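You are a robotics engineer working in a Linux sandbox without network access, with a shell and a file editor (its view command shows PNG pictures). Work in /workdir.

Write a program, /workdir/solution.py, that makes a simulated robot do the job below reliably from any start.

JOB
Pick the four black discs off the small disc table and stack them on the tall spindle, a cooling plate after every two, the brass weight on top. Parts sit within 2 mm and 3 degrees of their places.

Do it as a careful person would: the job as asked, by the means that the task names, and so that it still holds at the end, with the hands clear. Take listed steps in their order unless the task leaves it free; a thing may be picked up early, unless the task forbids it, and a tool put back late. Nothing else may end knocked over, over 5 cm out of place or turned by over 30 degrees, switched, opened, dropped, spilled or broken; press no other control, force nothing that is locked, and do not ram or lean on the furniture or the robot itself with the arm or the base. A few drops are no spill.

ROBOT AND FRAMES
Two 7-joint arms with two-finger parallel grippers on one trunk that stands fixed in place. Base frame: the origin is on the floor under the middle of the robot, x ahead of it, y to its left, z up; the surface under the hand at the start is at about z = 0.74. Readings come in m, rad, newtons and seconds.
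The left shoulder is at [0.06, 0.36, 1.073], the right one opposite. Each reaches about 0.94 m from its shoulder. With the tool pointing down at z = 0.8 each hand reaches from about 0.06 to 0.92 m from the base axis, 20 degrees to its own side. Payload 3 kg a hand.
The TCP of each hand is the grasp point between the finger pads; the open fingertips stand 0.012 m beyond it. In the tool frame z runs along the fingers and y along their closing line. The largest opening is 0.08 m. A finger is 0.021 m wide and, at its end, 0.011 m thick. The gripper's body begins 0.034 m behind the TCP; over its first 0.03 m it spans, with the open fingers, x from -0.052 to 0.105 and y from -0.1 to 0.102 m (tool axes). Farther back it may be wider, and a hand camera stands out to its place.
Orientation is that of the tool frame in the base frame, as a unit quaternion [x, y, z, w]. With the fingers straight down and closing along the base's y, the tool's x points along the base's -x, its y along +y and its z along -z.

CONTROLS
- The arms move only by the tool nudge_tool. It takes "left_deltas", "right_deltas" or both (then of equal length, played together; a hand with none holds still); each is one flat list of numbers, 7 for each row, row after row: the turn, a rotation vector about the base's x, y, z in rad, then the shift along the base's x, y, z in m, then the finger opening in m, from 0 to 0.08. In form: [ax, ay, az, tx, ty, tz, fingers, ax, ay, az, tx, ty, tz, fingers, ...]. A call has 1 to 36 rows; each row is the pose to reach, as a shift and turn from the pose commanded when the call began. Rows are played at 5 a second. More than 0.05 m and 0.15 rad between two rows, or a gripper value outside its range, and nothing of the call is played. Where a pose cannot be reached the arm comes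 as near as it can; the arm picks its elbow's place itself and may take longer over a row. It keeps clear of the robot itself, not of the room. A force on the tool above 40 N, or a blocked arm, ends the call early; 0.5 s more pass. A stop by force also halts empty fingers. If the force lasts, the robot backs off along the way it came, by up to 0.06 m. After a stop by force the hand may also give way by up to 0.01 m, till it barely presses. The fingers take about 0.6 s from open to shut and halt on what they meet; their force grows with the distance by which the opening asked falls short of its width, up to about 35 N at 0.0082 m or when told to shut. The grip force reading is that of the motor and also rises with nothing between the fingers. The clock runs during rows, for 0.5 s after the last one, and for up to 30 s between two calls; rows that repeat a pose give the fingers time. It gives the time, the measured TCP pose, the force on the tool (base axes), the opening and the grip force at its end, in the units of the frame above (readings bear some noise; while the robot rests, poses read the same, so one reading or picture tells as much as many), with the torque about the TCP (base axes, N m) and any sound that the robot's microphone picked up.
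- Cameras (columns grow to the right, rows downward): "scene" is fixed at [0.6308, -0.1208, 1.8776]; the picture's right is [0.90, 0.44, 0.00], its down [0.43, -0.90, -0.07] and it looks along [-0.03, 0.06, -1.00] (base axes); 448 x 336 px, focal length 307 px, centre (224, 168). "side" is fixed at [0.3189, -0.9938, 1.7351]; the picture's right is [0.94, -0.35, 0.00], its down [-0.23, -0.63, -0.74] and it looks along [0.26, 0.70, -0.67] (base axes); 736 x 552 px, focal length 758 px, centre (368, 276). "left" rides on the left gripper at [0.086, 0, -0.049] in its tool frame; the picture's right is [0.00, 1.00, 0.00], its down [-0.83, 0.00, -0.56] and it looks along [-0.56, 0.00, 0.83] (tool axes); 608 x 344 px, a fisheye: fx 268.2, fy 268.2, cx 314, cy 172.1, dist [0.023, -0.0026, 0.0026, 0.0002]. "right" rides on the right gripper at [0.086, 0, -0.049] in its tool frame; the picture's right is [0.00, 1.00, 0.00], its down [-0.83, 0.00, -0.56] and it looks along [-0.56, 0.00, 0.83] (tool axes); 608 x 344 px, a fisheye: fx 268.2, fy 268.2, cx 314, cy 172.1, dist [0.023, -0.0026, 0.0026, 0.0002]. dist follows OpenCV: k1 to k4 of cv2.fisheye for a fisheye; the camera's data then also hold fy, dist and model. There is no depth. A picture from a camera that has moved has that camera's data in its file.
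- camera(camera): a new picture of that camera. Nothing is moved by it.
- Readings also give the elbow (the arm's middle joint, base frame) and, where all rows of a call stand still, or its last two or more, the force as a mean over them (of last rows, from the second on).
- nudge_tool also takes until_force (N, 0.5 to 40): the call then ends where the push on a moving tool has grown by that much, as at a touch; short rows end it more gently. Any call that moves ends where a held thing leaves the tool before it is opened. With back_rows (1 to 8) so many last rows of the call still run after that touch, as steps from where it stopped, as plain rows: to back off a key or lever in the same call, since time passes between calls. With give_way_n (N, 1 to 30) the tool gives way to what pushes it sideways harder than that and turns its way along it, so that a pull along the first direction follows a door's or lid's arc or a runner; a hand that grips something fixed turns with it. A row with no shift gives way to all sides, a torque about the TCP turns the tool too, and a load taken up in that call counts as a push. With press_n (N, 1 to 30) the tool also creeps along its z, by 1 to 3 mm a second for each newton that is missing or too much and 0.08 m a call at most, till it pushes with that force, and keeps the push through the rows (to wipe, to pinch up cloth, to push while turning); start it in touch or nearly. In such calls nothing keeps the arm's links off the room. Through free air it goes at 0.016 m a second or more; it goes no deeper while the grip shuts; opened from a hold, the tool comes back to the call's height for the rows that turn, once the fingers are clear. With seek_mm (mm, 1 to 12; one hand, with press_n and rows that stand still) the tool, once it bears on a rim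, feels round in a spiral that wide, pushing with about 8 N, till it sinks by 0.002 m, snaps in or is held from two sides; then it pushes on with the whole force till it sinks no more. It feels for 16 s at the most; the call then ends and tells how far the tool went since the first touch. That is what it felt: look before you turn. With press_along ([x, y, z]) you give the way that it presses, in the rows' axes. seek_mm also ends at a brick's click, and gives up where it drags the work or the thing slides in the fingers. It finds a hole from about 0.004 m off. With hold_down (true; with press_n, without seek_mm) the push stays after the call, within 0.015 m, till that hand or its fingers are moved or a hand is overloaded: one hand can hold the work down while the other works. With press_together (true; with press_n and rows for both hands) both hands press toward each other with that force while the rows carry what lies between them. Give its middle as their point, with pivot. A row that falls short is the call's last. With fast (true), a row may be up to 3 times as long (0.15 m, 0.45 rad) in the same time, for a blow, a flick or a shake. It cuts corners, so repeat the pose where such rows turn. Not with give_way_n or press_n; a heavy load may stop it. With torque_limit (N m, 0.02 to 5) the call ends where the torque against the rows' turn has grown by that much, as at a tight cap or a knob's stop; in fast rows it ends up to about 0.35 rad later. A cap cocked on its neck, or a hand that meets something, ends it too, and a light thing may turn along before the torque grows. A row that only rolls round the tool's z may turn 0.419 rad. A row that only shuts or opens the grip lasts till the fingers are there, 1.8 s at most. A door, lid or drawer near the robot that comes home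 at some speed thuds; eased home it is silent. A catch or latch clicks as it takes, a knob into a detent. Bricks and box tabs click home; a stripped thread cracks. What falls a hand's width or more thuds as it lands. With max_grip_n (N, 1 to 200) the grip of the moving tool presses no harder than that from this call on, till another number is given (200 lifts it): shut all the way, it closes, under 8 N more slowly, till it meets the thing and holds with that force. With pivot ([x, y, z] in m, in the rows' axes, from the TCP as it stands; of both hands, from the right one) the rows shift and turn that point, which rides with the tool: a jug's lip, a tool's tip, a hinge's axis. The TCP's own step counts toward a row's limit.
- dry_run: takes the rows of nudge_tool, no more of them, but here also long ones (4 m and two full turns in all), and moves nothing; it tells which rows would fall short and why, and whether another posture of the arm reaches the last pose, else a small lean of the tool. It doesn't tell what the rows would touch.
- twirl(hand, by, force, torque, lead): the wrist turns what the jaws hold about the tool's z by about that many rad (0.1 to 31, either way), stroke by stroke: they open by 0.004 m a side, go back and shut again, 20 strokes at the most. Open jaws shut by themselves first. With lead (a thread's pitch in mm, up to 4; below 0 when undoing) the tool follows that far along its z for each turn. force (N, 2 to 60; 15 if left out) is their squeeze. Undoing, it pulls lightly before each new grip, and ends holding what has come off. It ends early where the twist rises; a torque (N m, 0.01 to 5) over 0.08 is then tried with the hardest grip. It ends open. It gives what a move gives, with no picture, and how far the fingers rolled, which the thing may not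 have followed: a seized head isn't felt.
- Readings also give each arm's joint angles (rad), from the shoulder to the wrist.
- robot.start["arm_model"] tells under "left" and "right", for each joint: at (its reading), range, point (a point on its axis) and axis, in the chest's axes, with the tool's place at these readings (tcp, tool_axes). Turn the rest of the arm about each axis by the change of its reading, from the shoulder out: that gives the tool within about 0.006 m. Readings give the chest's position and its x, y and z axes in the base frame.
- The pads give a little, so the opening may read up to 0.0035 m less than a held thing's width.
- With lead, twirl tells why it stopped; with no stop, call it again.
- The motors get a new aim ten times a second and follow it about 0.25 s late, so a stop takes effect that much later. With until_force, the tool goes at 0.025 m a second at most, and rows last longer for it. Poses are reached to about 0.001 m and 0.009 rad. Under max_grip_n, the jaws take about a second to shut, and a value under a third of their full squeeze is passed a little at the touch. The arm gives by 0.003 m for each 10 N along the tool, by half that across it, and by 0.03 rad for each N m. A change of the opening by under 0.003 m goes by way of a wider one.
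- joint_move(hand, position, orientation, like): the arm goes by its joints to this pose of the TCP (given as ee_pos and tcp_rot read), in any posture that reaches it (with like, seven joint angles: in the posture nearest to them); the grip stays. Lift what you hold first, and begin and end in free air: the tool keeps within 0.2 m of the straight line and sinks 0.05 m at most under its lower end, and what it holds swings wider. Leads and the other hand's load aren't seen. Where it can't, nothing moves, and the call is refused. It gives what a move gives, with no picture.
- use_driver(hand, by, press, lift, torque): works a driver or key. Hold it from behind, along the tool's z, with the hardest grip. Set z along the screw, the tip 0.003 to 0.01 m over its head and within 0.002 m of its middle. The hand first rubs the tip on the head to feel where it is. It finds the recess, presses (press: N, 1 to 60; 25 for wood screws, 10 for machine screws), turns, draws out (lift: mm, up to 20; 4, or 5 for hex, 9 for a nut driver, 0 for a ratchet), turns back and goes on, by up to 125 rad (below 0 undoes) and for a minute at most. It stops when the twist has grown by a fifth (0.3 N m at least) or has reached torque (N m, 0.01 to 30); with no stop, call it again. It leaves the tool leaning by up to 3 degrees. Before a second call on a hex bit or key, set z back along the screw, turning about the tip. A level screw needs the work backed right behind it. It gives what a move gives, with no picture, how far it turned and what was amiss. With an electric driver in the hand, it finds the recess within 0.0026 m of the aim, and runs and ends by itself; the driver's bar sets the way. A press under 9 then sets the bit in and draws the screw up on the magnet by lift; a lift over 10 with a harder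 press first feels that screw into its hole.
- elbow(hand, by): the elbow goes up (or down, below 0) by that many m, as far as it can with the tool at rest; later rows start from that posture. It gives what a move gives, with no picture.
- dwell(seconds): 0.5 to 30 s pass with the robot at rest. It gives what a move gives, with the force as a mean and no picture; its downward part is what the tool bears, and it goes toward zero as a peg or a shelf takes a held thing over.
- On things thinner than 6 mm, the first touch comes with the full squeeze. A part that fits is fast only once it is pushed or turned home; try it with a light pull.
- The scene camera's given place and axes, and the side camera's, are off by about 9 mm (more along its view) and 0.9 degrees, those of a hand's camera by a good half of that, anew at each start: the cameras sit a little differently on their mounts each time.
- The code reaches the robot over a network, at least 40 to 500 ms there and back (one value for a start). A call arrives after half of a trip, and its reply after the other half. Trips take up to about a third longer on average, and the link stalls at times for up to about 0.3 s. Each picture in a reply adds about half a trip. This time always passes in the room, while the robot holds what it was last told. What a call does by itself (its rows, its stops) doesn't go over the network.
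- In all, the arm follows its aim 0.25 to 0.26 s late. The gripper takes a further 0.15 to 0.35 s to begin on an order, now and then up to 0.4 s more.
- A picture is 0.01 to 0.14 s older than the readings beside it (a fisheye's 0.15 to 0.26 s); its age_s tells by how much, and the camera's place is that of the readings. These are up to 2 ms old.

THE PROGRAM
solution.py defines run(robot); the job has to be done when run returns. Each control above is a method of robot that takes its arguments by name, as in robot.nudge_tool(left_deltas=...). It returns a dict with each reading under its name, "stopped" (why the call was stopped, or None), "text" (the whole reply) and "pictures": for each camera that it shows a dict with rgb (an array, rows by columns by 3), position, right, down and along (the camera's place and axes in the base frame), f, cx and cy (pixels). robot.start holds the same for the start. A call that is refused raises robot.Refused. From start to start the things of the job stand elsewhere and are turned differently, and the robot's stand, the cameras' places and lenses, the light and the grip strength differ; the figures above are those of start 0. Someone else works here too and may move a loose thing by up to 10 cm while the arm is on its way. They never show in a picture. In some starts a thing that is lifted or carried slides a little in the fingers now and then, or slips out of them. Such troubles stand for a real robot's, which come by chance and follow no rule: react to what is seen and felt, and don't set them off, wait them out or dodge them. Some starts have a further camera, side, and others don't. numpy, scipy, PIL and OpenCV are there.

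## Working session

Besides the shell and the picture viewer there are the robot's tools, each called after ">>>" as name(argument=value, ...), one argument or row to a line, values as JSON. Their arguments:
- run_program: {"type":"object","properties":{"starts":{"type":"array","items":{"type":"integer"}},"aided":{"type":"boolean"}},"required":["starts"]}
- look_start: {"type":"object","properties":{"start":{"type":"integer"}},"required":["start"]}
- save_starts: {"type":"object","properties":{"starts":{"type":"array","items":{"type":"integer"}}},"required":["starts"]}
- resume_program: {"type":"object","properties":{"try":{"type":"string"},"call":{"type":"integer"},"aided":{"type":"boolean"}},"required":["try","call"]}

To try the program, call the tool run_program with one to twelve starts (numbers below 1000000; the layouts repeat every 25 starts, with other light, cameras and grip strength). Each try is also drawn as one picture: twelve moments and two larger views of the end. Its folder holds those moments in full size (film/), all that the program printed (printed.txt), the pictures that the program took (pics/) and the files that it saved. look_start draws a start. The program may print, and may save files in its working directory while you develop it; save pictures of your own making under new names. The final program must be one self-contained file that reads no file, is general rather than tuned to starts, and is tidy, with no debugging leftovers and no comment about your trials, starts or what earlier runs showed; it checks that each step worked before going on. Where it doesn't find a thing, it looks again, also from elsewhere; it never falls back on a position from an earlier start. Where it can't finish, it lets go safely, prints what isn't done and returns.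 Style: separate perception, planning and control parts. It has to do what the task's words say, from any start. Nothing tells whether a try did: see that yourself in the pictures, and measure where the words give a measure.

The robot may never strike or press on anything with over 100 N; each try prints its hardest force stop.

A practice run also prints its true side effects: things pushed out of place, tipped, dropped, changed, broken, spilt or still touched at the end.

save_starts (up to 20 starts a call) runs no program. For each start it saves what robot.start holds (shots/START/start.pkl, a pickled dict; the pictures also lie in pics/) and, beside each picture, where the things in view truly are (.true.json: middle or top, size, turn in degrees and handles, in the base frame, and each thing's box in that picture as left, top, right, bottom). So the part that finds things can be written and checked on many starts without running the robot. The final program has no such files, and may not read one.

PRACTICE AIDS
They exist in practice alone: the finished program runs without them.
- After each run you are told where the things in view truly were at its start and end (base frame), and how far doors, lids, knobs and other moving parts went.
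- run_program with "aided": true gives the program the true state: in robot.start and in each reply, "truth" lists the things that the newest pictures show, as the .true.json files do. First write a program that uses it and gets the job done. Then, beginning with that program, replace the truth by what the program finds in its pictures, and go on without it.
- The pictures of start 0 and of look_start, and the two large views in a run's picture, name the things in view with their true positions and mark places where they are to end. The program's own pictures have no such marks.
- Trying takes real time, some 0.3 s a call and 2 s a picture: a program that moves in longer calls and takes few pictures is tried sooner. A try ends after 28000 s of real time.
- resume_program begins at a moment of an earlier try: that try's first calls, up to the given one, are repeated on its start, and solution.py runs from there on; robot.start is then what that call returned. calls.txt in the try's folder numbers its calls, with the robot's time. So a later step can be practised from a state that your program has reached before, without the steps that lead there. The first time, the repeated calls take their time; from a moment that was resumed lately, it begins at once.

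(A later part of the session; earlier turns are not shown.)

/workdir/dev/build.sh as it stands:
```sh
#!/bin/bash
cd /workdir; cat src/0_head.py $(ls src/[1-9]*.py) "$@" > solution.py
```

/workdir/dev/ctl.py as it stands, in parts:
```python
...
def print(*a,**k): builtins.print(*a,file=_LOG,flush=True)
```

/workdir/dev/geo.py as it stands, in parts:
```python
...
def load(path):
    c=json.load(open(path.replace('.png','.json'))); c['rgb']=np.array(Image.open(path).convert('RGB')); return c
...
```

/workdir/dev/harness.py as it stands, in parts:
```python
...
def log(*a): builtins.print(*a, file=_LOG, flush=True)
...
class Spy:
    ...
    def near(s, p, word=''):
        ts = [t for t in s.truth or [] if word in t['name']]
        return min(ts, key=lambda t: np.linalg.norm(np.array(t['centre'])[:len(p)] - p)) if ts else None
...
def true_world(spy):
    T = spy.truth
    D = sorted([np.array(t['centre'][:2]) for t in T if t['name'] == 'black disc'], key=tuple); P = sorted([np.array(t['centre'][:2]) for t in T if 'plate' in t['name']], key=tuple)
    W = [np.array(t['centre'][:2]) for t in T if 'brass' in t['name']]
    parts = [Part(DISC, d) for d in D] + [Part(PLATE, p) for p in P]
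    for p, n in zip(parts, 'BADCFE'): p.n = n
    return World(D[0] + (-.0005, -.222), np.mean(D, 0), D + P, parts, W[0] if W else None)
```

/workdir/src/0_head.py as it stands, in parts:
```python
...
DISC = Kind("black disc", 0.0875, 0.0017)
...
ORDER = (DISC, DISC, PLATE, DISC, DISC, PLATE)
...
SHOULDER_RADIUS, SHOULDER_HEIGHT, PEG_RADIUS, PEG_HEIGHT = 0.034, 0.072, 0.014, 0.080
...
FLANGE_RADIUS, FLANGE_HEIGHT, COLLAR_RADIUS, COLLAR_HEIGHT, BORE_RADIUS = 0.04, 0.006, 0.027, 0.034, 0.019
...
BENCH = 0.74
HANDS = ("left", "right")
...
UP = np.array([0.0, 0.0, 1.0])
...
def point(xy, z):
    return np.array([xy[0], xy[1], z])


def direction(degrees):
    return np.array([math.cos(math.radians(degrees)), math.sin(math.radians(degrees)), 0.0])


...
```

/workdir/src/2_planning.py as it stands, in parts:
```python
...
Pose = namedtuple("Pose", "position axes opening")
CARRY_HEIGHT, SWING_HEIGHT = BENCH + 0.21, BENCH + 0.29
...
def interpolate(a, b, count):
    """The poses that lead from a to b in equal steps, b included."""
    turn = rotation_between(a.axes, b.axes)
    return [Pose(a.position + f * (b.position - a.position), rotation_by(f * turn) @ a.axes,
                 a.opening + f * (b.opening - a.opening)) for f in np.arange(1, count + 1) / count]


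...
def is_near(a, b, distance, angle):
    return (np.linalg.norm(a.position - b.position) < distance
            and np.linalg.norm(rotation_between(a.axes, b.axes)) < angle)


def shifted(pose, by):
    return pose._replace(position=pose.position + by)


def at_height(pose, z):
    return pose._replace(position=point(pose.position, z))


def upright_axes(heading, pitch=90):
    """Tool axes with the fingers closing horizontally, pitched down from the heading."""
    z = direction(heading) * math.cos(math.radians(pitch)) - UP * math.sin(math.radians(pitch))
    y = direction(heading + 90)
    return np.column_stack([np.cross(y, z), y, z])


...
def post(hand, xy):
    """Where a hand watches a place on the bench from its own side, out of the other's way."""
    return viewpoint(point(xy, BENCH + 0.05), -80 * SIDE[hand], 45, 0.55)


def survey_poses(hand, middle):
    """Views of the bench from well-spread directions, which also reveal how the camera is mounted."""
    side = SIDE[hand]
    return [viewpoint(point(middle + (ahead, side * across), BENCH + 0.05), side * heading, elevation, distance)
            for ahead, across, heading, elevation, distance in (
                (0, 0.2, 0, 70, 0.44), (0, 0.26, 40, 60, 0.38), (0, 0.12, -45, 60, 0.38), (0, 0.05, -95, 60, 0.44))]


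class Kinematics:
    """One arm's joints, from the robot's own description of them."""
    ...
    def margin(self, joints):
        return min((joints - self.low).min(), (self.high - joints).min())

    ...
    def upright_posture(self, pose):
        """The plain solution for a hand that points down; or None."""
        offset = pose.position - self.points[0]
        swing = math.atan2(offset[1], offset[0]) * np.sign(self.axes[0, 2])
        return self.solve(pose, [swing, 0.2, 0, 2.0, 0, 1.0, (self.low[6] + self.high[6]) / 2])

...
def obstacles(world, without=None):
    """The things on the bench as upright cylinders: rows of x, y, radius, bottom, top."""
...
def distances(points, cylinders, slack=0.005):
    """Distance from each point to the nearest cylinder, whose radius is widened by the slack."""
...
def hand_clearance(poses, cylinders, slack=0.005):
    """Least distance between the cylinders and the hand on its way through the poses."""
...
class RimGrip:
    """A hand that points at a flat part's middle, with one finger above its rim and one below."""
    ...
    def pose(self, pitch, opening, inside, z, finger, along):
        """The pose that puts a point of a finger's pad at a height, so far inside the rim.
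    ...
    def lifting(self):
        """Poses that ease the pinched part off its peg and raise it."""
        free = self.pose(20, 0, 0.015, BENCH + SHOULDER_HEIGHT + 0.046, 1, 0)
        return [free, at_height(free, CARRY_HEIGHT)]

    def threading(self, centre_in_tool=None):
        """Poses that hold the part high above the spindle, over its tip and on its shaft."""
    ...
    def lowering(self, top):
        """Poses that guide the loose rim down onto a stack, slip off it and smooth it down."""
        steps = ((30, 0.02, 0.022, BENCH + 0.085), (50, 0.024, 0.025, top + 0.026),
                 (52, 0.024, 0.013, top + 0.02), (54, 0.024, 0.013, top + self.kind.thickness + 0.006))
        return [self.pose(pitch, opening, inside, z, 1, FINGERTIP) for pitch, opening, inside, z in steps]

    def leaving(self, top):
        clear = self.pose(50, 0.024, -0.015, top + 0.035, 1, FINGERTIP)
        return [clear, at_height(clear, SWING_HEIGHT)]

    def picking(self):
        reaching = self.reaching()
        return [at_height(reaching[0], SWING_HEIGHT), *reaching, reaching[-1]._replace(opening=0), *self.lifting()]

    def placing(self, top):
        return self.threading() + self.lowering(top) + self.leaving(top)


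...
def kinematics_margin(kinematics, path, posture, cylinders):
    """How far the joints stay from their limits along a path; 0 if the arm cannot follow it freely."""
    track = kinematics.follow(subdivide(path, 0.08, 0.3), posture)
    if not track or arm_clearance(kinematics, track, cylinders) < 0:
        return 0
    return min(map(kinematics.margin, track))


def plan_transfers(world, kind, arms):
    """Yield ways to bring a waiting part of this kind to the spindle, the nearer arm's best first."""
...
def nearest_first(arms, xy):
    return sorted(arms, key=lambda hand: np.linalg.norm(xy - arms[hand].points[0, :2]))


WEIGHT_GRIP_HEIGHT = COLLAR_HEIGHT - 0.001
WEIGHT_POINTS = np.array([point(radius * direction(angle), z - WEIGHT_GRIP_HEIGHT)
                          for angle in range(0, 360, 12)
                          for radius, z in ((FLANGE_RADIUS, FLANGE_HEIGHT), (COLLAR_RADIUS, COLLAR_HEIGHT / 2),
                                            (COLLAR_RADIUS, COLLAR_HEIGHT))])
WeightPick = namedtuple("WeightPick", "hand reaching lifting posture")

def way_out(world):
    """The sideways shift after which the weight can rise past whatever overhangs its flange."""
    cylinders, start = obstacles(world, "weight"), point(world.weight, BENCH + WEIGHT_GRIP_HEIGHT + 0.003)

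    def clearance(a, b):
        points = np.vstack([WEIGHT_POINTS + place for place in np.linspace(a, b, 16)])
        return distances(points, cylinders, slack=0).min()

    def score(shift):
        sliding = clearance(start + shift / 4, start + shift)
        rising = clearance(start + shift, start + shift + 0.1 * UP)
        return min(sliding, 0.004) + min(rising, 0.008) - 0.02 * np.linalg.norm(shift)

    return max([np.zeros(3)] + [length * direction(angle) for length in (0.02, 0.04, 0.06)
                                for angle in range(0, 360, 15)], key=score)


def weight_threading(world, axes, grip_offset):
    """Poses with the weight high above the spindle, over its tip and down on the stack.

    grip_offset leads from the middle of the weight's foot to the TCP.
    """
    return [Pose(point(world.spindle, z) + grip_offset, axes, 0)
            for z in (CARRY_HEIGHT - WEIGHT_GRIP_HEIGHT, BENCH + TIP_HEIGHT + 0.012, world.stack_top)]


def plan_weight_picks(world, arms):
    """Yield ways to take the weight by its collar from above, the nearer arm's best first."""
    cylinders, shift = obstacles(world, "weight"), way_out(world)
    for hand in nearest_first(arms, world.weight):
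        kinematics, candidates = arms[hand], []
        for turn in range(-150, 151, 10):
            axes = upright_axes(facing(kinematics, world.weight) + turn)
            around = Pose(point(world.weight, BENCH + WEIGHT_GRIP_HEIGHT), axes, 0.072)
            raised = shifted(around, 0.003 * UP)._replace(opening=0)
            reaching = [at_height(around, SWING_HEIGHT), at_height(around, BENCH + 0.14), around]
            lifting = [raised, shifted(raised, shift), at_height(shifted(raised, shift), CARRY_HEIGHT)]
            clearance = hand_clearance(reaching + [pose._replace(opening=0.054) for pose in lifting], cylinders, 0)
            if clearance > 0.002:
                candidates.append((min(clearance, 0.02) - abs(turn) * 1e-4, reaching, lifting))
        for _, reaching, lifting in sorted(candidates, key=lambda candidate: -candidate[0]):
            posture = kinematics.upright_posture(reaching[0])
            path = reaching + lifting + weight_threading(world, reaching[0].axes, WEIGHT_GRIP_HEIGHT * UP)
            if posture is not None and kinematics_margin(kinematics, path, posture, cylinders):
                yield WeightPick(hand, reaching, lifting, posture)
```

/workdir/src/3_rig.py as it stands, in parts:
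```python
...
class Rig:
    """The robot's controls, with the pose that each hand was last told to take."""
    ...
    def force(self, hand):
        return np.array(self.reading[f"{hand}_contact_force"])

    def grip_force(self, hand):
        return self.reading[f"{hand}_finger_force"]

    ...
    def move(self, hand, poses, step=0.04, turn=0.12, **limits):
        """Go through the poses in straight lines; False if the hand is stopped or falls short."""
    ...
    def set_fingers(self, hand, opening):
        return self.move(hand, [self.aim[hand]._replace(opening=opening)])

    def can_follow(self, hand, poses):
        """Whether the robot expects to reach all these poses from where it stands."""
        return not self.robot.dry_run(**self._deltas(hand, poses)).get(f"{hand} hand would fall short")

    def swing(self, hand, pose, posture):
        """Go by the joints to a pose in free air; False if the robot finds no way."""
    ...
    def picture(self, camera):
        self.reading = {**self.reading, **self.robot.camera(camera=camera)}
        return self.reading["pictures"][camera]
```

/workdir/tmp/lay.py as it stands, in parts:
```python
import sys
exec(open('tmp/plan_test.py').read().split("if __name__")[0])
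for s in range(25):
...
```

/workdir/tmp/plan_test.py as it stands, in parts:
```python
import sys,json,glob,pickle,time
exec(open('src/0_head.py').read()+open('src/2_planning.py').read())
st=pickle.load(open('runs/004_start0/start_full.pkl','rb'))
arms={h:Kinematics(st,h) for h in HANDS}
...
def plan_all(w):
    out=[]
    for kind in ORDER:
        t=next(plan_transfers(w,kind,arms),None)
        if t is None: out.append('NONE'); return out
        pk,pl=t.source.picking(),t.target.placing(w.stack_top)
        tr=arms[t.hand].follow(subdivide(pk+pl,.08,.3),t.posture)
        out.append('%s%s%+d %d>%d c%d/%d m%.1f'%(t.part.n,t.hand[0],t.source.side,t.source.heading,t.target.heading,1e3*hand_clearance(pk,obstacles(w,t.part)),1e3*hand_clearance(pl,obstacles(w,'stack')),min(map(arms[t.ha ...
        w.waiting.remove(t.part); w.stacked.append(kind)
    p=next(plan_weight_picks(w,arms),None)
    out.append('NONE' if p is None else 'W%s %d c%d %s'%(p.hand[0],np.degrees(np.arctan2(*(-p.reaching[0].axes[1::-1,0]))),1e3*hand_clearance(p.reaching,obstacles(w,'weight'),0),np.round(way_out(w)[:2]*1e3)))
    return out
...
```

```bash
cd /workdir && python3 - <<'E'
p='src/2_planning.py'; s=open(p).read()
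s=s.replace("free = self.pose(20, 0, 0.015, BENCH + SHOULDER_HEIGHT + 0.046, 1, 0)","free = self.pose(24, 0, 0.016, BENCH + SHOULDER_HEIGHT + 0.055, 1, 0)")
a=s.index('def way_out(world)'); b=s.index('def weight_threading')
s=s[:a]+'''def ways_out(world):
    """Lifts and sideways shifts after which the weight can rise past whatever overhangs its flange.

    They come as (clearance, lift, shift), the best first.
    """
    cylinders, start = obstacles(world, "weight"), point(world.weight, BENCH + WEIGHT_GRIP_HEIGHT)

    def clearance(a, b):
        points = np.vstack([WEIGHT_POINTS + start + place for place in np.linspace(a, b, 16)])
        return distances(points, cylinders, slack=0).min()

    shifts = [length * direction(angle) for length in (0.02, 0.035, 0.05) for angle in range(0, 360, 20)]
    ways = []
    for lift, shift in itertools.product((0.003 * UP, 0.018 * UP), [np.zeros(3)] + shifts):
        sliding = min(clearance(lift + shift / 4, lift + shift), clearance(0.003 * UP, lift))
        rising = clearance(lift + shift, shift + 0.1 * UP)
        ways.append((min(sliding + 0.006, rising, 0.008) - 0.02 * np.linalg.norm(shift), lift, shift))
    return sorted(ways, key=lambda way: -way[0])[:8]


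'''+s[b:]
a=s.index('def plan_weight_picks')
s=s[:a]+'''def plan_weight_picks(world, arms):
    """Yield ways to take the weight by its collar from above, the nearer arm's best first."""
    cylinders, ways = obstacles(world, "weight"), ways_out(world)
    grips = []
    for heading in range(-180, 180, 10):
        around = Pose(point(world.weight, BENCH + WEIGHT_GRIP_HEIGHT), upright_axes(heading), 0.072)
        reaching = [at_height(around, SWING_HEIGHT), at_height(around, BENCH + 0.14), around]
        room = hand_clearance(reaching[1:], cylinders, slack=0)
        if room < 0.002:
            continue
        options = []
        for clearance, lift, shift in ways:
            raised = shifted(around, lift)._replace(opening=2 * COLLAR_RADIUS)
            lifting = [raised, shifted(raised, shift), at_height(shifted(raised, shift), CARRY_HEIGHT)]
            score = min(room, hand_clearance(lifting, cylinders, slack=0), clearance + 0.012)
            options.append((score + clearance, heading, reaching, [pose._replace(opening=0) for pose in lifting]))
        grips.append(max(options, key=lambda option: option[0]))
    for hand in nearest_first(arms, world.weight):
        kinematics = arms[hand]
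        for _, _, reaching, lifting in sorted(grips, key=lambda grip: abs(grip[1]) * 5e-5 - grip[0])[:12]:
            posture = kinematics.upright_posture(reaching[0])
            path = reaching + lifting + weight_threading(world, reaching[0].axes, WEIGHT_GRIP_HEIGHT * UP)
            if posture is not None and kinematics_margin(kinematics, path, posture, cylinders):
                yield WeightPick(hand, reaching, lifting, posture)


'''
open(p,'w').write(s)
p='tmp/plan_test.py'; s=open(p).read()
s=s.replace("np.round(way_out(w)[:2]*1e3)","np.round((p.lifting[1].position-p.reaching[-1].position)*1e3)")
open(p,'w').write(s)
E
export OMP_NUM_THREADS=1; (python3 tmp/plan_test.py 0 2 4 7 9 13 > tmp/o1 2>&1 & python3 tmp/plan_test.py 1 3 8 11 23 24 > tmp/o2 2>&1; wait); cat tmp/o1 tmp/o2
```

```text
0 9s Al+1 47>11 c10/17 m0.5|Bl+1 27>11 c10/18 m0.7|Fr+1 57>78 c10/19 m0.6|Cl+1 50>11 c8/22 m0.9|Dl+1 34>11 c5/24 m0.9|Er+1 61>78 c10/25 m0.6|Wr -90 c15 [ 47. -17.   3.]
2 10s Bl+1 24>8 c10/17 m0.6|Al-1 52>8 c10/18 m0.5|Er+1 -37>-31 c10/21 m0.5|Dl+1 33>8 c10/22 m1.0|Cl+1 49>8 c8/24 m0.9|Fr+1 -66>-31 c9/27 m0.5|Wr 29 c20 [0. 0. 3.]
4 10s Bl+1 40>15 c10/17 m0.5|Dl+1 40>15 c10/18 m0.8|Fr+1 66>95 c10/18 m0.7|Al-1 64>15 c10/22 m0.4|Cl+1 58>15 c8/24 m0.8|Er+1 -41>-22 c10/27 m0.6|Wr 0 c20 [0. 0. 3.]
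7 10s Bl+1 40>15 c10/17 m0.5|Al-1 65>15 c10/18 m0.4|Fr+1 66>90 c10/19 m0.6|Cl+1 46>15 c8/22 m0.7|Dl-1 -65>-60 c9/19 m0.3|Er+1 64>90 c10/25 m0.6|Wl 80 c4 [ 47. -17.  18.]
9 10s Bl+1 29>11 c10/17 m0.5|Dl+1 37>11 c10/18 m0.9|Fr+1 61>85 c10/14 m0.6|Al-1 58>11 c10/22 m0.4|Cl+1 65>11 c9/24 m0.9|Er+1 -39>-26 c10/27 m0.6|Wr 0 c30 [0. 0. 3.]
13 13s Bl+1 29>11 c10/17 m0.5|Dl+1 37>11 c10/18 m0.9|Fr+1 61>85 c10/18 m0.6|Al-1 58>11 c10/22 m0.4|Cl+1 65>11 c9/24 m0.9|Er+1 -39>-26 c10/27 m0.6|Wr 80 c19 [0. 0. 3.]
1 11s Bl+1 38>20 c10/17 m0.8|Al+1 58>20 c10/18 m0.7|Fr+1 64>84 c10/18 m0.8|Dl+1 42>20 c10/22 m0.8|Cl-1 -54>-61 c10/17 m0.5|Er+1 -38>-27 c10/27 m0.6|Wr 0 c20 [0. 0. 3.]
3 10s Bl+1 25>11 c10/17 m0.7|Al+1 43>11 c10/18 m0.7|Er+1 -42>-39 c10/21 m0.7|Dl+1 32>11 c10/22 m0.6|Cl+1 46>11 c8/24 m0.7|Fr+1 53>54 c10/27 m0.5|Wr 0 c20 [0. 0. 3.]
8 11s Bl+1 24>8 c10/17 m0.6|Al-1 52>8 c10/18 m0.5|Fr+1 57>80 c10/18 m0.5|Cl+1 49>8 c8/22 m0.9|Dl+1 33>8 c5/24 m1.0|Er+1 62>80 c10/25 m0.5|Wr 80 c9 [19. -7. 18.]
11 9s Al+1 47>11 c10/17 m0.5|Bl+1 27>11 c10/18 m0.7|Er+1 -38>-33 c10/21 m0.6|Dl+1 34>11 c10/22 m0.9|Cl+1 50>11 c8/24 m0.9|Fr+1 57>78 c10/25 m0.6|Wr 0 c30 [0. 0. 3.]
23 9s Bl+1 20>6 c10/17 m0.7|Al-1 46>6 c10/18 m0.5|Fr+1 53>81 c10/18 m0.5|Dl+1 29>6 c10/22 m0.9|Cl+1 45>6 c8/24 m0.9|Er+1 -41>-42 c10/17 m0.5|Wr -60 c19 [0. 0. 3.]
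24 11s Bl-1 46>18 c10/17 m0.5|Dl+1 44>18 c10/18 m0.7|Er+1 -38>-17 c10/21 m0.7|Al-1 65>18 c10/22 m0.4|Cl+1 62>18 c8/24 m0.7|Fr+1 -17>-17 c10/27 m0.7|Wr 20 c20 [0. 0. 3.]
```

```bash
cd /workdir && cat > tmp/e6.py <<'E'
def travel(rig, hand, pose):
    if rig.aim[hand].position[2] < SWING_HEIGHT - 0.01: rig.move(hand, [at_height(rig.aim[hand], SWING_HEIGHT)])
    q = rig.arms[hand].upright_posture(pose)
    if q is None or not rig.swing(hand, pose, q): log('TRAVEL FAILED', hand, pose.position, q)
def snap(spy, rig, hand, tag):
    pic = rig.picture(hand); SH.append((tag, hand, pic, spy.truth, rig.aim[hand], dict(rig.aim)))
SH = []
def run(robot):
    try: job(robot)
    except Exception: log(_tb.format_exc())
    _pickle.dump([(a, b, c, d, tuple(e), {k: tuple(v) for k, v in f.items()}) for a, b, c, d, e, f in SH], open('snaps.pkl', 'wb'))
def job(robot):
    spy = Spy(robot); rig = Rig(spy)
    T = {}
    def note():
        for t in spy.truth: T[(t['name'], tuple(t['centre']))] = t
    for hand in HANDS:
        for pose in survey_poses(hand, np.array([0.68, 0])):
            travel(rig, hand, pose); snap(spy, rig, hand, 'survey'); note()
        travel(rig, hand, post(hand, np.array([0.58, -0.1])))
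    spy.truth = list(T.values()); w = true_world(spy)
    def posts():
        for hand in HANDS:
            if not is_near(rig.aim[hand], post(hand, w.spindle), 0.005, 0.02): travel(rig, hand, post(hand, w.spindle))
        for hand in HANDS:
            snap(spy, rig, hand, 'post%d' % len(w.stacked)); weight()
    def weight():
        t = spy.near(np.zeros(2), 'brass')
        if t: w.weight = np.array(t['centre'][:2])
    for kind in ORDER:
        posts()
        for t in plan_transfers(w, kind, rig.arms):
            h = t.hand; pk = t.source.picking()
            log('---', t.part.n, h, t.source.side, round(t.source.heading), round(t.target.heading))
            if rig.swing(h, pk[0], t.posture) and rig.can_follow(h, pk[1:] + t.target.placing(w.stack_top)): break
        else: log('NO PLAN'); return
        other = 'left' if h == 'right' else 'right'
        reach = t.source.reaching()
        rig.move(h, [at_height(reach[0], BENCH + 0.13)]); rig.move(h, reach[1:], until_force=8)
        rig.set_fingers(h, 0)
        free, up = t.source.lifting()
        rig.move(h, [free], step=0.012, turn=0.09); w.waiting.remove(t.part)
        th = t.target.threading(); rig.move(h, [up, th[0], th[1]], step=0.03)
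        snap(spy, rig, other, 'held%d' % len(w.stacked)); weight(); me = rig.aim[h]
        off = me.axes.T @ (np.array(spy.near(me.position + 0.07 * me.axes[:, 2])['centre']) - me.position)
        if np.linalg.norm(off) > 0.1: log('LOST'); rig.set_fingers(h, 0.04); posts(); return
        th = t.target.threading(off)
        rig.move(h, th[1:2]); rig.move(h, th[2:], until_force=6)
        rig.set_fingers(h, 0.012)
        rig.move(h, t.target.lowering(w.stack_top), step=0.008, turn=0.1, until_force=12)
        rig.move(h, t.target.leaving(w.stack_top)); w.stacked.append(kind)
    posts()
    for p in plan_weight_picks(w, rig.arms):
        h = p.hand
        if rig.swing(h, p.reaching[0], p.posture) and rig.can_follow(h, p.reaching[1:] + p.lifting): break
    else: log('NO PLAN'); return
    rig.move(h, p.reaching[1:2]); snap(spy, rig, h, 'wabove')
    rig.move(h, p.reaching[2:], until_force=6); snap(spy, rig, h, 'waround'); rig.set_fingers(h, 0)
    rig.move(h, p.lifting[:2], until_force=15); rig.move(h, p.lifting[2:], step=0.02)
    th = weight_threading(w, p.reaching[0].axes, WEIGHT_GRIP_HEIGHT * UP)
    rig.move(h, th[:2], step=0.03); snap(spy, rig, h, 'wheld'); snap(spy, rig, 'left' if h == 'right' else 'right', 'wheld')
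    t = spy.near(np.zeros(2), 'brass'); off = rig.aim[h].position - np.array(t['centre']) + (0, 0, 0.017)
    th = weight_threading(w, p.reaching[0].axes, off + (0.003, 0, 0)); rig.move(h, th[1:2])
    goal = th[2]
    for k in range(8):
        f0 = rig.force(h)
        if rig.move(h, [shifted(goal, -0.002 * UP)], until_force=6) or rig.aim[h].position[2] < goal.position[2] + 0.002: break
        push = (rig.force(h) - f0) * (1, 1, 0); d = push / np.linalg.norm(push) * 0.0012
        goal = shifted(goal, d); rig.move(h, [shifted(rig.aim[h], d)])
    rig.set_fingers(h, 0.075); rig.move(h, [at_height(rig.aim[h], SWING_HEIGHT)])
    w.stacked.append(None); posts()
E
dev/build.sh dev/harness.py tmp/e6.py; python3 - <<'E'
import pickle
exec(open('/workdir/src/0_head.py').read()+open('/workdir/src/2_planning.py').read())
np.set_printoptions(precision=3,suppress=True)
st=pickle.load(open('/workdir/runs/004_start0/start_full.pkl','rb'))
for h in HANDS:
    K=Kinematics(st,h)
    for p in survey_poses(h,np.array([.68,0]))+[post(h,np.array(s)) for s in ((.53,-.2),(.63,0.0),(.63,-.2))]:
        q=K.upright_posture(p); print(h,p.position,q,None if q is None else round(K.margin(q),2))
E
```

```text
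left [0.601 0.2   1.135] [ 0.277  0.167 -0.014  1.651  0.065  1.56   0.254] 1.39
left [0.598 0.191 1.064] [ 0.314  0.073 -0.028  1.987  0.067  1.122  0.954] 1.05
left [0.604 0.196 1.064] [ 0.303  0.099 -0.001  1.948 -0.035  1.157 -0.469] 1.09
left [0.692 0.187 1.116] [ 0.274  0.319  0.014  1.522 -0.075  1.316 -1.352] 1.41
left [0.479 0.091 1.147] [ 0.515 -0.268  0.008  2.201  0.168  1.091 -0.943] 0.84
left [0.579 0.291 1.147] [ 0.07  -0.148  0.001  2.057  0.201  1.192 -1.396] 0.98
left [0.579 0.091 1.147] [ 0.423  0.003  0.011  1.898  0.174  1.135 -1.028] 1.14
right [ 0.601 -0.2    1.135] [ 0.279  0.168 -0.014  1.65   0.066  1.56   0.256] 1.39
right [ 0.598 -0.191  1.064] [ 0.316  0.074 -0.028  1.986  0.067  1.121  0.957] 1.05
right [ 0.604 -0.196  1.064] [ 0.305  0.1   -0.001  1.947 -0.035  1.157 -0.466] 1.09
right [ 0.692 -0.187  1.116] [ 0.275  0.319  0.014  1.521 -0.075  1.316 -1.349] 1.41
right [ 0.479 -0.491  1.147] [-0.354 -0.359 -0.022  2.25   0.188  1.293 -1.826] 0.79
right [ 0.579 -0.291  1.147] [ 0.072 -0.148  0.001  2.058  0.201  1.191 -1.393] 0.98
right [ 0.579 -0.491  1.147] [-0.307 -0.071 -0.003  1.956  0.198  1.288 -1.764] 1.08
```

>>> run_program(
  starts=[0],
  aided=true,
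)

```text
start 0: the program ran to its end; ended at 268 s after 147 calls; force stops 0; side effects: none; picture: runs/013_start0/film.png
truly, at the start (base frame, m): black disc middle [0.579, 0.284, 0.813], turned -90.0 degrees; black disc middle [0.579, 0.077, 0.813], turned -90.0 degrees; small cooling plate middle [0.786, -0.13, 0.813], turned -90.0 degrees; black disc middle [0.786, 0.284, 0.813], turned -90.0 degrees; black disc middle [0.786, 0.077, 0.813], turned -90.0 degrees; small cooling plate middle [0.786, -0.34, 0.813], turned -90.0 degrees; brass ring weight middle [0.66, -0.035, 0.757], turned -172.0 degrees
truly, at the end (base frame, m): black disc middle [0.578, -0.144, 0.775], turned -129.0 degrees; black disc middle [0.578, -0.145, 0.776], turned -107.0 degrees; small cooling plate middle [0.578, -0.145, 0.784], turned -75.0 degrees; black disc middle [0.578, -0.145, 0.781], turned -130.0 degrees; black disc middle [0.578, -0.145, 0.782], turned -114.0 degrees; small cooling plate middle [0.578, -0.145, 0.778], turned -64.0 degrees; brass ring weight middle [0.578, -0.145, 0.803], turned -171.0 degrees
```

```bash
cd /workdir && cat $(ls -d runs/*|tail -1)/log.txt | grep -v " cam " | cut -c1-170
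```

```text
1 lj t2 (0.602 0.199 1.136) p76 F(0 -0 -1) o80.1 g0
3 lj t4 (0.598 0.191 1.064) p86 F(1 1 0) o80.1 g0
5 lj t7 (0.604 0.195 1.064) p86 F(-0 -0 0) o80.1 g0
7 lj t10 (0.693 0.188 1.116) p86 F(0 -1 -0) o80.1 g0
9 lj t12 (0.529 0.191 1.146) p79 F(0 1 0) o80.1 g0
10 rj t14 (0.602 -0.200 1.135) p76 F(-0 -1 1) o79.7 g0
12 rj t16 (0.596 -0.191 1.065) p86 F(0 0 -0) o79.7 g0
14 rj t19 (0.603 -0.196 1.064) p86 F(-1 0 1) o79.7 g0
16 rj t21 (0.693 -0.187 1.116) p86 F(0 0 -1) o79.7 g0
18 rj t24 (0.529 -0.392 1.145) p79 F(-1 -0 1) o79.7 g0
19 lj t25 (0.527 0.144 1.147) p79 F(0 -1 0) o80.1 g0
20 rj t26 (0.528 -0.435 1.146) p79 F(0 0 -0) o79.7 g0
--- A left 1 48 12
23 lj t31 (0.518 0.217 1.030) p51 F(0 1 0) o80.1 g0
24 dry left {}
25 ln t33 (0.519 0.218 0.868) p51 F(-0 -1 0) o48.1 g0 |black (0.579 0.284 0.813) t0 in(0 34 99)
26 ln t37 (0.536 0.237 0.816) p51 F(-0 0 -0) o48.1 g0 |black (0.579 0.284 0.813) t0 in(-0 48 42)
27 ln t38 (0.536 0.234 0.823) p49 F(-2 -2 13) o24.3 g35 |black (0.581 0.285 0.816) t6 in(1 46 50)
28 ln t40 (0.530 0.230 0.867) p24 F(-0 -0 -1) o1.1 g35 |black (0.576 0.280 0.837) t24 in(0 0 74)
29 ln t45 (0.506 -0.160 0.877) p10 F(0 -1 -0) o1.0 g36 |black (0.583 -0.146 0.863) t10 in(-2 -1 80)
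31 ln t46 (0.502 -0.159 0.878) p10 F(1 0 0) o0.9 g34 |black (0.579 -0.145 0.864) t10 in(-2 -0 80)
32 ln t49 (0.503 -0.160 0.839) p10 F(-4 2 3) o0.9 g35 |black (0.580 -0.145 0.827) t9 in(-2 2 80)
33 ln t51 (0.502 -0.160 0.839) p10 F(-1 0 -0) o12.1 g0 |black (0.578 -0.145 0.818) t12 in(-1 -7 80)
34 ln t54 (0.489 -0.164 0.784) p54 F(0 -0 1) o24.1 g0 |black (0.578 -0.144 0.775) t0 in(1 68 61)
35 ln t56 (0.461 -0.169 1.030) p50 F(0 0 -0) o24.1 g0
36 lj t59 (0.527 0.146 1.148) p79 F(0 0 -1) o24.1 g0
--- B left 1 27 12
39 lj t64 (0.499 0.035 1.030) p51 F(-1 -1 -1) o24.1 g0
40 dry left {}
41 ln t66 (0.498 0.037 0.871) p51 F(-1 -1 2) o48.1 g0 |black (0.579 0.077 0.813) t0 in(-2 33 102)
42 ln t70 (0.522 0.047 0.817) p51 F(-1 -1 -1) o48.1 g0 |black (0.579 0.077 0.813) t0 in(1 47 44)
43 ln t72 (0.522 0.046 0.824) p49 F(-2 -1 12) o23.0 g35 |black (0.583 0.078 0.816) t7 in(0 47 51)
44 ln t74 (0.517 0.044 0.867) p24 F(-1 0 -1) o1.2 g35 |black (0.576 0.074 0.838) t24 in(-0 0 72)
45 ln t77 (0.509 -0.162 0.876) p10 F(-0 -1 -0) o1.2 g34 |black (0.580 -0.147 0.865) t10 in(0 1 74)
47 ln t78 (0.508 -0.160 0.877) p10 F(0 -0 -0) o1.2 g35 |black (0.578 -0.144 0.864) t10 in(2 -0 73)
48 ln t80 (0.507 -0.159 0.839) p10 F(0 -1 0) o1.2 g35 |black (0.578 -0.144 0.825) t10 in(1 -1 74)
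49 ln t82 (0.507 -0.159 0.837) p10 F(-0 0 -0) o12.4 g0 |black (0.578 -0.145 0.817) t12 in(-1 -7 74)
50 ln t85 (0.489 -0.165 0.785) p54 F(0 0 -0) o24.1 g0 |black (0.578 -0.144 0.775) t0 in(2 68 62)
51 ln t87 (0.461 -0.170 1.031) p50 F(0 -0 0) o24.1 g0
52 lj t90 (0.527 0.147 1.147) p79 F(0 -0 -0) o24.1 g0
--- F right 1 58 79
55 rj t96 (0.737 -0.416 1.030) p51 F(-0 -0 -0) o79.7 g0
56 dry right {}
57 rn t98 (0.738 -0.416 0.869) p51 F(0 0 -0) o48.4 g0 |small (0.786 -0.340 0.813) t0 in(-0 35 100)
58 rn t102 (0.750 -0.393 0.816) p51 F(-0 -0 0) o48.4 g0 |small (0.786 -0.340 0.813) t0 in(-2 48 42)
59 rn t104 (0.753 -0.396 0.825) p48 F(-4 -3 16) o24.4 g34 |small (0.788 -0.337 0.817) t7 in(2 46 51)
60 rn t106 (0.747 -0.400 0.867) p24 F(-0 1 -2) o2.6 g35 |small (0.784 -0.343 0.836) t24 in(-1 -0 75)
61 rn t110 (0.564 -0.218 0.877) p10 F(-0 -0 -1) o2.6 g35 |small (0.579 -0.145 0.862) t10 in(-1 -2 76)
63 rn t111 (0.562 -0.217 0.876) p10 F(1 1 -1) o2.6 g35 |small (0.578 -0.144 0.864) t10 in(-1 1 76)
64 rn t113 (0.561 -0.218 0.837) p10 F(0 -0 -2) o2.6 g34 |small (0.578 -0.145 0.824) t10 in(-2 1 76)
65 rn t114 (0.562 -0.217 0.837) p10 F(-0 -0 -2) o12.0 g2 |small (0.578 -0.145 0.818) t10 in(-2 -6 76)
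66 rn t118 (0.560 -0.237 0.789) p54 F(0 1 0) o24.0 g0 |black (0.578 -0.145 0.776) t0 in(1 68 66)
67 rn t120 (0.556 -0.264 1.028) p50 F(1 0 0) o24.0 g0
68 rj t123 (0.526 -0.435 1.148) p79 F(1 -0 1) o24.0 g0
--- C left 1 50 12
71 lj t127 (0.727 0.215 1.031) p51 F(-0 0 0) o24.1 g0
72 dry left {}
73 ln t129 (0.729 0.216 0.870) p51 F(0 0 -0) o48.4 g0 |black (0.786 0.284 0.813) t0 in(1 33 100)
74 ln t133 (0.746 0.234 0.819) p51 F(1 -0 1) o48.4 g0 |black (0.786 0.284 0.813) t0 in(1 46 45)
75 ln t135 (0.749 0.234 0.827) p49 F(1 0 12) o23.9 g35 |black (0.789 0.286 0.817) t9 in(3 43 51)
76 ln t137 (0.740 0.230 0.867) p24 F(-0 1 -1) o1.3 g35 |black (0.783 0.282 0.836) t24 in(1 -0 74)
77 ln t142 (0.508 -0.161 0.877) p10 F(0 1 -1) o0.9 g35 |black (0.583 -0.144 0.864) t10 in(2 0 78)
79 ln t143 (0.503 -0.161 0.878) p10 F(-0 -1 -1) o0.9 g35 |black (0.579 -0.144 0.865) t10 in(1 0 79)
80 ln t146 (0.503 -0.161 0.838) p10 F(-0 0 -0) o0.9 g35 |black (0.578 -0.145 0.825) t10 in(0 1 77)
81 ln t147 (0.503 -0.161 0.837) p10 F(0 -1 0) o12.0 g0 |black (0.578 -0.145 0.817) t12 in(0 -7 79)
82 ln t150 (0.488 -0.164 0.792) p54 F(0 -0 0) o24.0 g0 |black (0.578 -0.144 0.775) t0 in(1 64 68)
83 ln t152 (0.461 -0.169 1.029) p50 F(-0 0 0) o24.0 g0
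84 lj t155 (0.527 0.146 1.147) p79 F(0 -0 -1) o24.0 g0
--- D left 1 35 12
87 lj t160 (0.712 0.026 1.030) p51 F(0 -2 0) o24.0 g0
88 dry left {}
89 ln t162 (0.713 0.026 0.869) p51 F(1 0 -0) o47.8 g0 |black (0.787 0.076 0.813) t0 in(-1 33 100)
90 ln t166 (0.731 0.041 0.817) p51 F(-0 -0 0) o47.8 g0 |black (0.787 0.076 0.813) t0 in(-3 49 45)
91 ln t167 (0.732 0.037 0.824) p49 F(-4 -2 12) o20.8 g35 |black (0.789 0.079 0.816) t7 in(2 48 52)
92 ln t169 (0.727 0.036 0.866) p24 F(-0 1 0) o1.5 g7 |black (0.783 0.075 0.836) t24 in(0 0 75)
93 ln t173 (0.507 -0.162 0.875) p10 F(-0 1 0) o1.5 g7 |black (0.579 -0.145 0.862) t10 in(1 -1 75)
95 ln t174 (0.506 -0.160 0.879) p10 F(1 -0 1) o1.5 g7 |black (0.579 -0.144 0.865) t10 in(-0 -1 76)
96 ln t177 (0.506 -0.161 0.838) p10 F(-0 1 1) o1.4 g7 |black (0.579 -0.145 0.826) t9 in(0 0 75)
97 ln t178 (0.508 -0.160 0.838) p10 F(-0 -0 0) o12.7 g0 |black (0.578 -0.145 0.817) t12 in(0 -8 74)
98 ln t182 (0.489 -0.164 0.792) p54 F(0 1 -0) o23.7 g0 |black (0.578 -0.144 0.775) t0 in(1 63 67)
99 ln t184 (0.461 -0.170 1.030) p50 F(0 -0 0) o23.7 g0
100 lj t186 (0.528 0.146 1.147) p79 F(-1 -0 0) o23.7 g0
--- E right 1 62 79
103 rj t192 (0.744 -0.210 1.030) p51 F(0 0 1) o24.0 g0
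104 dry right {}
105 rn t194 (0.744 -0.211 0.872) p51 F(0 -1 0) o47.7 g0 |small (0.786 -0.130 0.813) t0 in(2 33 103)
106 rn t198 (0.754 -0.187 0.817) p51 F(-0 -0 -0) o47.7 g0 |small (0.786 -0.130 0.813) t0 in(-1 48 45)
107 rn t200 (0.757 -0.190 0.826) p49 F(-1 -6 14) o24.2 g34 |small (0.788 -0.127 0.817) t7 in(3 47 53)
108 rn t202 (0.751 -0.194 0.867) p24 F(0 0 -2) o2.9 g17 |small (0.783 -0.133 0.835) t24 in(1 -2 76)
109 rn t205 (0.565 -0.216 0.877) p10 F(-0 0 -2) o2.9 g17 |small (0.577 -0.142 0.863) t10 in(3 -1 76)
111 rn t206 (0.565 -0.220 0.877) p10 F(-0 -0 -2) o2.9 g17 |small (0.579 -0.147 0.864) t10 in(1 0 76)
112 rn t209 (0.566 -0.219 0.839) p10 F(-1 2 -1) o2.9 g17 |small (0.578 -0.145 0.825) t10 in(2 -1 76)
113 rn t210 (0.565 -0.221 0.838) p10 F(0 -0 -1) o12.1 g0 |small (0.578 -0.145 0.822) t9 in(2 -2 78)
114 rn t213 (0.560 -0.235 0.796) p54 F(-0 -0 -1) o23.8 g0 |black (0.578 -0.145 0.776) t0 in(0 62 70)
115 rn t215 (0.553 -0.264 1.031) p50 F(0 -0 -0) o23.8 g0
116 rj t218 (0.527 -0.436 1.147) p79 F(0 0 1) o23.8 g0
119 rj t224 (0.660 -0.035 1.030) p90 F(0 -0 0) o23.8 g0
120 dry right {}
121 rn t227 (0.658 -0.035 0.880) p90 F(-0 0 -1) o72.1 g0 |brass (0.660 -0.035 0.757) t0 in(-0 1 123)
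123 rn t232 (0.659 -0.033 0.772) p90 F(0 -0 1) o72.1 g0 |brass (0.660 -0.035 0.757) t0 in(-2 1 15)
125 rn t234 (0.659 -0.034 0.772) p90 F(-2 -0 -1) o53.3 g35 |brass (0.660 -0.035 0.757) t0 in(-1 1 15)
126 rn t237 (0.709 -0.053 0.776) p90 F(0 -0 -5) o53.3 g35 |brass (0.708 -0.053 0.760) t0 in(-0 -1 16)
127 rn t240 (0.707 -0.050 0.949) p90 F(-0 -1 -4) o53.3 g35 |brass (0.707 -0.051 0.934) t0 in(-1 -0 15)
128 rn t242 (0.576 -0.144 0.893) p90 F(-1 1 -4) o53.3 g35 |brass (0.576 -0.146 0.878) t0 in(-2 -0 15)
131 rn t244 (0.583 -0.144 0.893) p90 F(-0 0 -5) o53.3 g36 |brass (0.582 -0.145 0.877) t0 in(-1 -1 17)
132 rn t246 (0.581 -0.143 0.860) p89 F(-2 1 -5) o53.3 g35 |small (0.578 -0.145 0.784) t0 in(-2 -2 76) STOP stopped in row 2 (right hand): the force on the tool changed by
133 rn t247 (0.582 -0.143 0.863) p90 F(-1 0 -3) o53.3 g35 |small (0.578 -0.145 0.784) t0 in(-2 -3 79)
134 rn t248 (0.581 -0.143 0.859) p90 F(-3 1 -4) o53.3 g35 |small (0.578 -0.145 0.784) t0 in(-2 -2 75) STOP stopped in row 1 (right hand): the force on the tool changed by
135 rn t249 (0.581 -0.143 0.859) p90 F(-0 0 -4) o53.3 g35 |small (0.578 -0.145 0.784) t0 in(-2 -2 75)
136 rn t250 (0.580 -0.143 0.859) p90 F(-2 -0 -2) o53.2 g35 |small (0.578 -0.145 0.784) t0 in(-2 -2 75) STOP stopped in row 1 (right hand): the force on the tool changed b
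137 rn t251 (0.580 -0.143 0.859) p90 F(-1 -1 -4) o53.2 g35 |small (0.578 -0.145 0.784) t0 in(-2 -2 75)
138 rn t252 (0.580 -0.143 0.859) p90 F(-2 -1 -3) o53.2 g35 |small (0.578 -0.145 0.784) t0 in(-2 -2 75) STOP stopped in row 1 (right hand): the force on the tool changed b
139 rn t253 (0.580 -0.144 0.858) p90 F(-0 0 -4) o53.2 g35 |small (0.578 -0.145 0.784) t0 in(-1 -2 74)
140 rn t255 (0.580 -0.145 0.841) p90 F(-2 0 -5) o53.2 g35 |black (0.578 -0.145 0.781) t0 in(-1 -2 60) STOP stopped in row 2 (right hand): the force on the tool changed by
141 rn t256 (0.580 -0.145 0.841) p90 F(-0 -0 -5) o53.2 g35 |black (0.578 -0.145 0.781) t0 in(-1 -2 60)
142 rn t258 (0.577 -0.143 0.819) p90 F(0 -0 -4) o53.2 g35 |black (0.578 -0.144 0.775) t0 in(-1 1 44) STOP stopped in row 1 (right hand): the force on the tool changed by 
143 rn t259 (0.579 -0.144 0.817) p90 F(0 -1 0) o75.6 g0 |black (0.578 -0.144 0.775) t0 in(0 -1 42)
144 rn t261 (0.577 -0.143 1.031) p90 F(-1 1 -0) o75.6 g0
145 rj t267 (0.526 -0.435 1.147) p79 F(-0 0 1) o75.6 g0
```

```bash
cd /workdir && cat > tmp/e7.py <<'E'
def run(robot):
    spy = Spy(robot); rig = Rig(spy); h = 'left'
    g = RimGrip(DISC, np.array([.786, .077]), 35, 1)
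    rig.aim[h] = g.reaching()[-1]._replace(opening=0)
    free, up = g.lifting()
    for p in interpolate(rig.aim[h], free, 6) + interpolate(free, up, 3): rig.move(h, [p])
    for k in range(3): spy.dwell(seconds=1); log(spy.last['left_finger_force'], spy.last['left_opening'])
    rig.move(h, [up], max_grip_n=200)
    rig.move(h, [shifted(up, (0, -0.05, 0))])
    rig.move(h, [shifted(up, (0, -0.1, 0))])
E
dev/build.sh dev/harness.py tmp/e7.py
```

```text
(no output)
```

>>> resume_program(
  try="013_start0",
  call=91,
  aided=true,
)

```text
start 0: the program ran to its end; ended at 185 s after 15 calls; force stops 0; side effects: single is still touched; picture: runs/014_start0/film.png
truly, at the start (base frame, m): black disc middle [0.579, 0.284, 0.813], turned -90.0 degrees; black disc middle [0.579, 0.077, 0.813], turned -90.0 degrees; small cooling plate middle [0.786, -0.13, 0.813], turned -90.0 degrees; black disc middle [0.786, 0.284, 0.813], turned -90.0 degrees; black disc middle [0.786, 0.077, 0.813], turned -90.0 degrees; small cooling plate middle [0.786, -0.34, 0.813], turned -90.0 degrees; brass ring weight middle [0.66, -0.035, 0.757], turned -172.0 degrees
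truly, at the end (base frame, m): black disc middle [0.578, -0.145, 0.775], turned -127.0 degrees; black disc middle [0.578, -0.145, 0.776], turned -109.0 degrees; small cooling plate middle [0.786, -0.13, 0.813], turned -90.0 degrees; black disc middle [0.578, -0.145, 0.781], turned -129.0 degrees; black disc middle [0.784, -0.024, 0.919], turned -88.0 degrees; small cooling plate middle [0.578, -0.145, 0.778], turned -64.0 degrees; brass ring weight middle [0.66, -0.035, 0.757], turned -172.0 degrees; leaflet middle [1.011, -0.04, 0.873], turned -87.0 degrees
```

```bash
cd /workdir && cat $(ls -d runs/*|tail -1)/log.txt | grep -v " cam " | cut -c1-170
```

```text
1 ln t167 (0.732 0.039 0.831) p45 F(-2 -1 8) o15.9 g30 |black (0.790 0.080 0.817) t10 in(1 40 60)
2 ln t169 (0.732 0.040 0.838) p40 F(1 0 7) o11.2 g30 |black (0.790 0.081 0.819) t15 in(1 32 66)
3 ln t170 (0.731 0.039 0.844) p37 F(2 1 2) o8.2 g19 |black (0.789 0.081 0.821) t18 in(1 24 71)
4 ln t170 (0.729 0.038 0.851) p33 F(2 1 1) o5.3 g9 |black (0.787 0.079 0.824) t21 in(0 16 74)
5 ln t172 (0.728 0.037 0.862) p28 F(1 1 4) o1.2 g35 |black (0.785 0.076 0.828) t26 in(-1 2 77)
6 ln t173 (0.727 0.036 0.868) p24 F(0 -0 0) o0.9 g35 |black (0.784 0.076 0.836) t24 in(-0 -1 76)
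7 ln t174 (0.728 0.037 0.894) p24 F(1 0 1) o0.9 g35 |black (0.785 0.077 0.864) t24 in(1 1 76)
8 ln t175 (0.728 0.037 0.922) p24 F(0 1 -1) o0.9 g35 |black (0.785 0.076 0.891) t24 in(-0 -0 76)
9 ln t176 (0.729 0.037 0.949) p24 F(0 0 -1) o0.9 g35 |black (0.785 0.076 0.919) t24 in(1 0 74)
10 rd t178 (0.528 -0.435 1.148) p79 F(0 0 -0) o24.3 g0
35.0 0.0009
11 rd t180 (0.528 -0.435 1.148) p79 F(1 0 -0) o24.3 g0
34.8 0.0009
12 rd t181 (0.528 -0.435 1.148) p79 F(1 1 -0) o24.3 g0
34.6 0.0009
13 ln t182 (0.730 0.037 0.949) p24 F(0 0 -1) o0.9 g35 |black (0.786 0.076 0.920) t24 in(0 1 75)
14 ln t183 (0.729 -0.014 0.949) p24 F(0 0 -1) o0.9 g35 |black (0.785 0.026 0.920) t24 in(1 1 74)
15 ln t184 (0.728 -0.064 0.950) p24 F(-0 0 -0) o0.9 g35 |black (0.784 -0.024 0.919) t24 in(1 -1 75)
```

```bash
cd /workdir && cat > tmp/e7.py <<'E'
def run(robot):
    spy = Spy(robot); rig = Rig(spy); h = 'left'
    g = RimGrip(DISC, np.array([.786, .077]), 35, 1)
    free, up = g.lifting(); rig.aim[h] = free
    log(robot.start['left_finger_force'], robot.start['left_opening'])
    rig.move(h, [free])
    log('grip 200'); rig.move(h, [free], max_grip_n=200)
    rig.move(h, [free])
    log('grip 35'); rig.move(h, [free], max_grip_n=35)
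    rig.move(h, [free])
    log('grip 200'); rig.move(h, [free], max_grip_n=200)
    rig.move(h, [free])
    log('0.0001'); rig.move(h, [free._replace(opening=0.0001)])
    rig.move(h, [free])
    rig.move(h, [free])
E
dev/build.sh dev/harness.py tmp/e7.py
```

```text
(no output)
```

>>> resume_program(
  try="013_start0",
  call=92,
  aided=true,
)

```text
start 0: the program ran to its end; ended at 177 s after 10 calls; force stops 0; side effects: single is still touched; picture: runs/015_start0/film.png
truly, at the start (base frame, m): black disc middle [0.579, 0.284, 0.813], turned -90.0 degrees; black disc middle [0.579, 0.077, 0.813], turned -90.0 degrees; small cooling plate middle [0.786, -0.13, 0.813], turned -90.0 degrees; black disc middle [0.786, 0.284, 0.813], turned -90.0 degrees; black disc middle [0.786, 0.077, 0.813], turned -90.0 degrees; small cooling plate middle [0.786, -0.34, 0.813], turned -90.0 degrees; brass ring weight middle [0.66, -0.035, 0.757], turned -172.0 degrees
truly, at the end (base frame, m): black disc middle [0.578, -0.145, 0.775], turned -127.0 degrees; small cooling plate middle [0.786, -0.13, 0.813], turned -90.0 degrees; black disc middle [0.578, -0.145, 0.781], turned -129.0 degrees; black disc middle [0.785, 0.075, 0.835], turned -88.0 degrees; small cooling plate middle [0.578, -0.145, 0.778], turned -64.0 degrees; brass ring weight middle [0.66, -0.035, 0.757], turned -172.0 degrees; leaflet middle [1.011, -0.04, 0.873], turned -87.0 degrees
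```

```bash
cd /workdir && cat $(ls -d runs/*|tail -1)/log.txt | grep -v " cam " | cut -c1-170
```

```text
35.5 0.0004
1 ln t168 (0.728 0.035 0.867) p24 F(0 1 -1) o0.4 g34 |black (0.785 0.075 0.835) t24 in(0 -0 76)
grip 200
2 ln t169 (0.728 0.035 0.867) p24 F(-0 0 -1) o0.4 g35 |black (0.785 0.075 0.835) t24 in(0 -0 76)
3 ln t170 (0.728 0.035 0.867) p24 F(0 0 -1) o0.4 g35 |black (0.785 0.075 0.835) t24 in(0 -0 76)
grip 35
4 ln t171 (0.728 0.035 0.867) p24 F(0 -1 -1) o0.4 g34 |black (0.785 0.075 0.835) t24 in(0 -0 76)
5 ln t172 (0.728 0.035 0.867) p24 F(0 0 -0) o0.4 g35 |black (0.785 0.075 0.835) t24 in(0 -0 76)
grip 200
6 ln t173 (0.728 0.035 0.867) p24 F(0 -0 1) o0.4 g35 |black (0.785 0.075 0.835) t24 in(0 -0 76)
7 ln t174 (0.728 0.035 0.867) p24 F(0 -0 -1) o0.4 g35 |black (0.785 0.075 0.835) t24 in(0 -0 76)
0.0001
8 ln t175 (0.728 0.035 0.867) p24 F(0 0 -0) o0.4 g35 |black (0.785 0.075 0.835) t24 in(0 -0 76)
9 ln t176 (0.728 0.035 0.867) p24 F(-0 0 0) o0.4 g35 |black (0.785 0.075 0.835) t24 in(0 -0 76)
10 ln t176 (0.728 0.035 0.867) p24 F(1 -0 -1) o0.4 g35 |black (0.785 0.075 0.835) t24 in(0 -0 76)
```

```bash
cd /workdir && cat > tmp/e7.py <<'E'
def run(robot):
    spy = Spy(robot); rig = Rig(spy); h = 'left'
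    g = RimGrip(DISC, np.array([.786, .077]), 35, 1)
    around = g.reaching()[-1]; free, up = g.lifting(); rig.aim[h] = around
    for kw, jiggle in (({'max_grip_n': 33}, 0), ({'max_grip_n': 100}, 0), ({'max_grip_n': 200}, 1)):
        log(kw)
        rig.move(h, [around._replace(opening=0)], **kw)
        for p in interpolate(rig.aim[h], free, 6)[:5]:
            rig.move(h, [p])
            if jiggle and rig.grip_force(h) < 29:
                rig.move(h, [p], max_grip_n=150); rig.move(h, [p], max_grip_n=200)
        rig.move(h, [around._replace(opening=0)], step=0.01, turn=0.08)
        rig.move(h, [around])
E
dev/build.sh dev/harness.py tmp/e7.py
```

```text
(no output)
```

>>> resume_program(
  try="013_start0",
  call=90,
  aided=true,
)

```text
start 0: the program ran to its end; ended at 205 s after 32 calls; force stops 1, the hardest at 40 N; side effects: none; picture: runs/016_start0/film.png
truly, at the start (base frame, m): black disc middle [0.579, 0.284, 0.813], turned -90.0 degrees; black disc middle [0.579, 0.077, 0.813], turned -90.0 degrees; small cooling plate middle [0.786, -0.13, 0.813], turned -90.0 degrees; black disc middle [0.786, 0.284, 0.813], turned -90.0 degrees; black disc middle [0.786, 0.077, 0.813], turned -90.0 degrees; small cooling plate middle [0.786, -0.34, 0.813], turned -90.0 degrees; brass ring weight middle [0.66, -0.035, 0.757], turned -172.0 degrees
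truly, at the end (base frame, m): black disc middle [0.578, -0.145, 0.775], turned -127.0 degrees; black disc middle [0.578, -0.145, 0.776], turned -109.0 degrees; small cooling plate middle [0.786, -0.13, 0.813], turned -90.0 degrees; black disc middle [0.578, -0.145, 0.781], turned -129.0 degrees; black disc middle [0.838, 0.129, 0.794], turned -101.0 degrees; small cooling plate middle [0.578, -0.145, 0.778], turned -64.0 degrees; brass ring weight middle [0.656, -0.035, 0.757], turned -171.0 degrees; leaflet middle [1.012, -0.04, 0.873], turned -87.0 degrees
```

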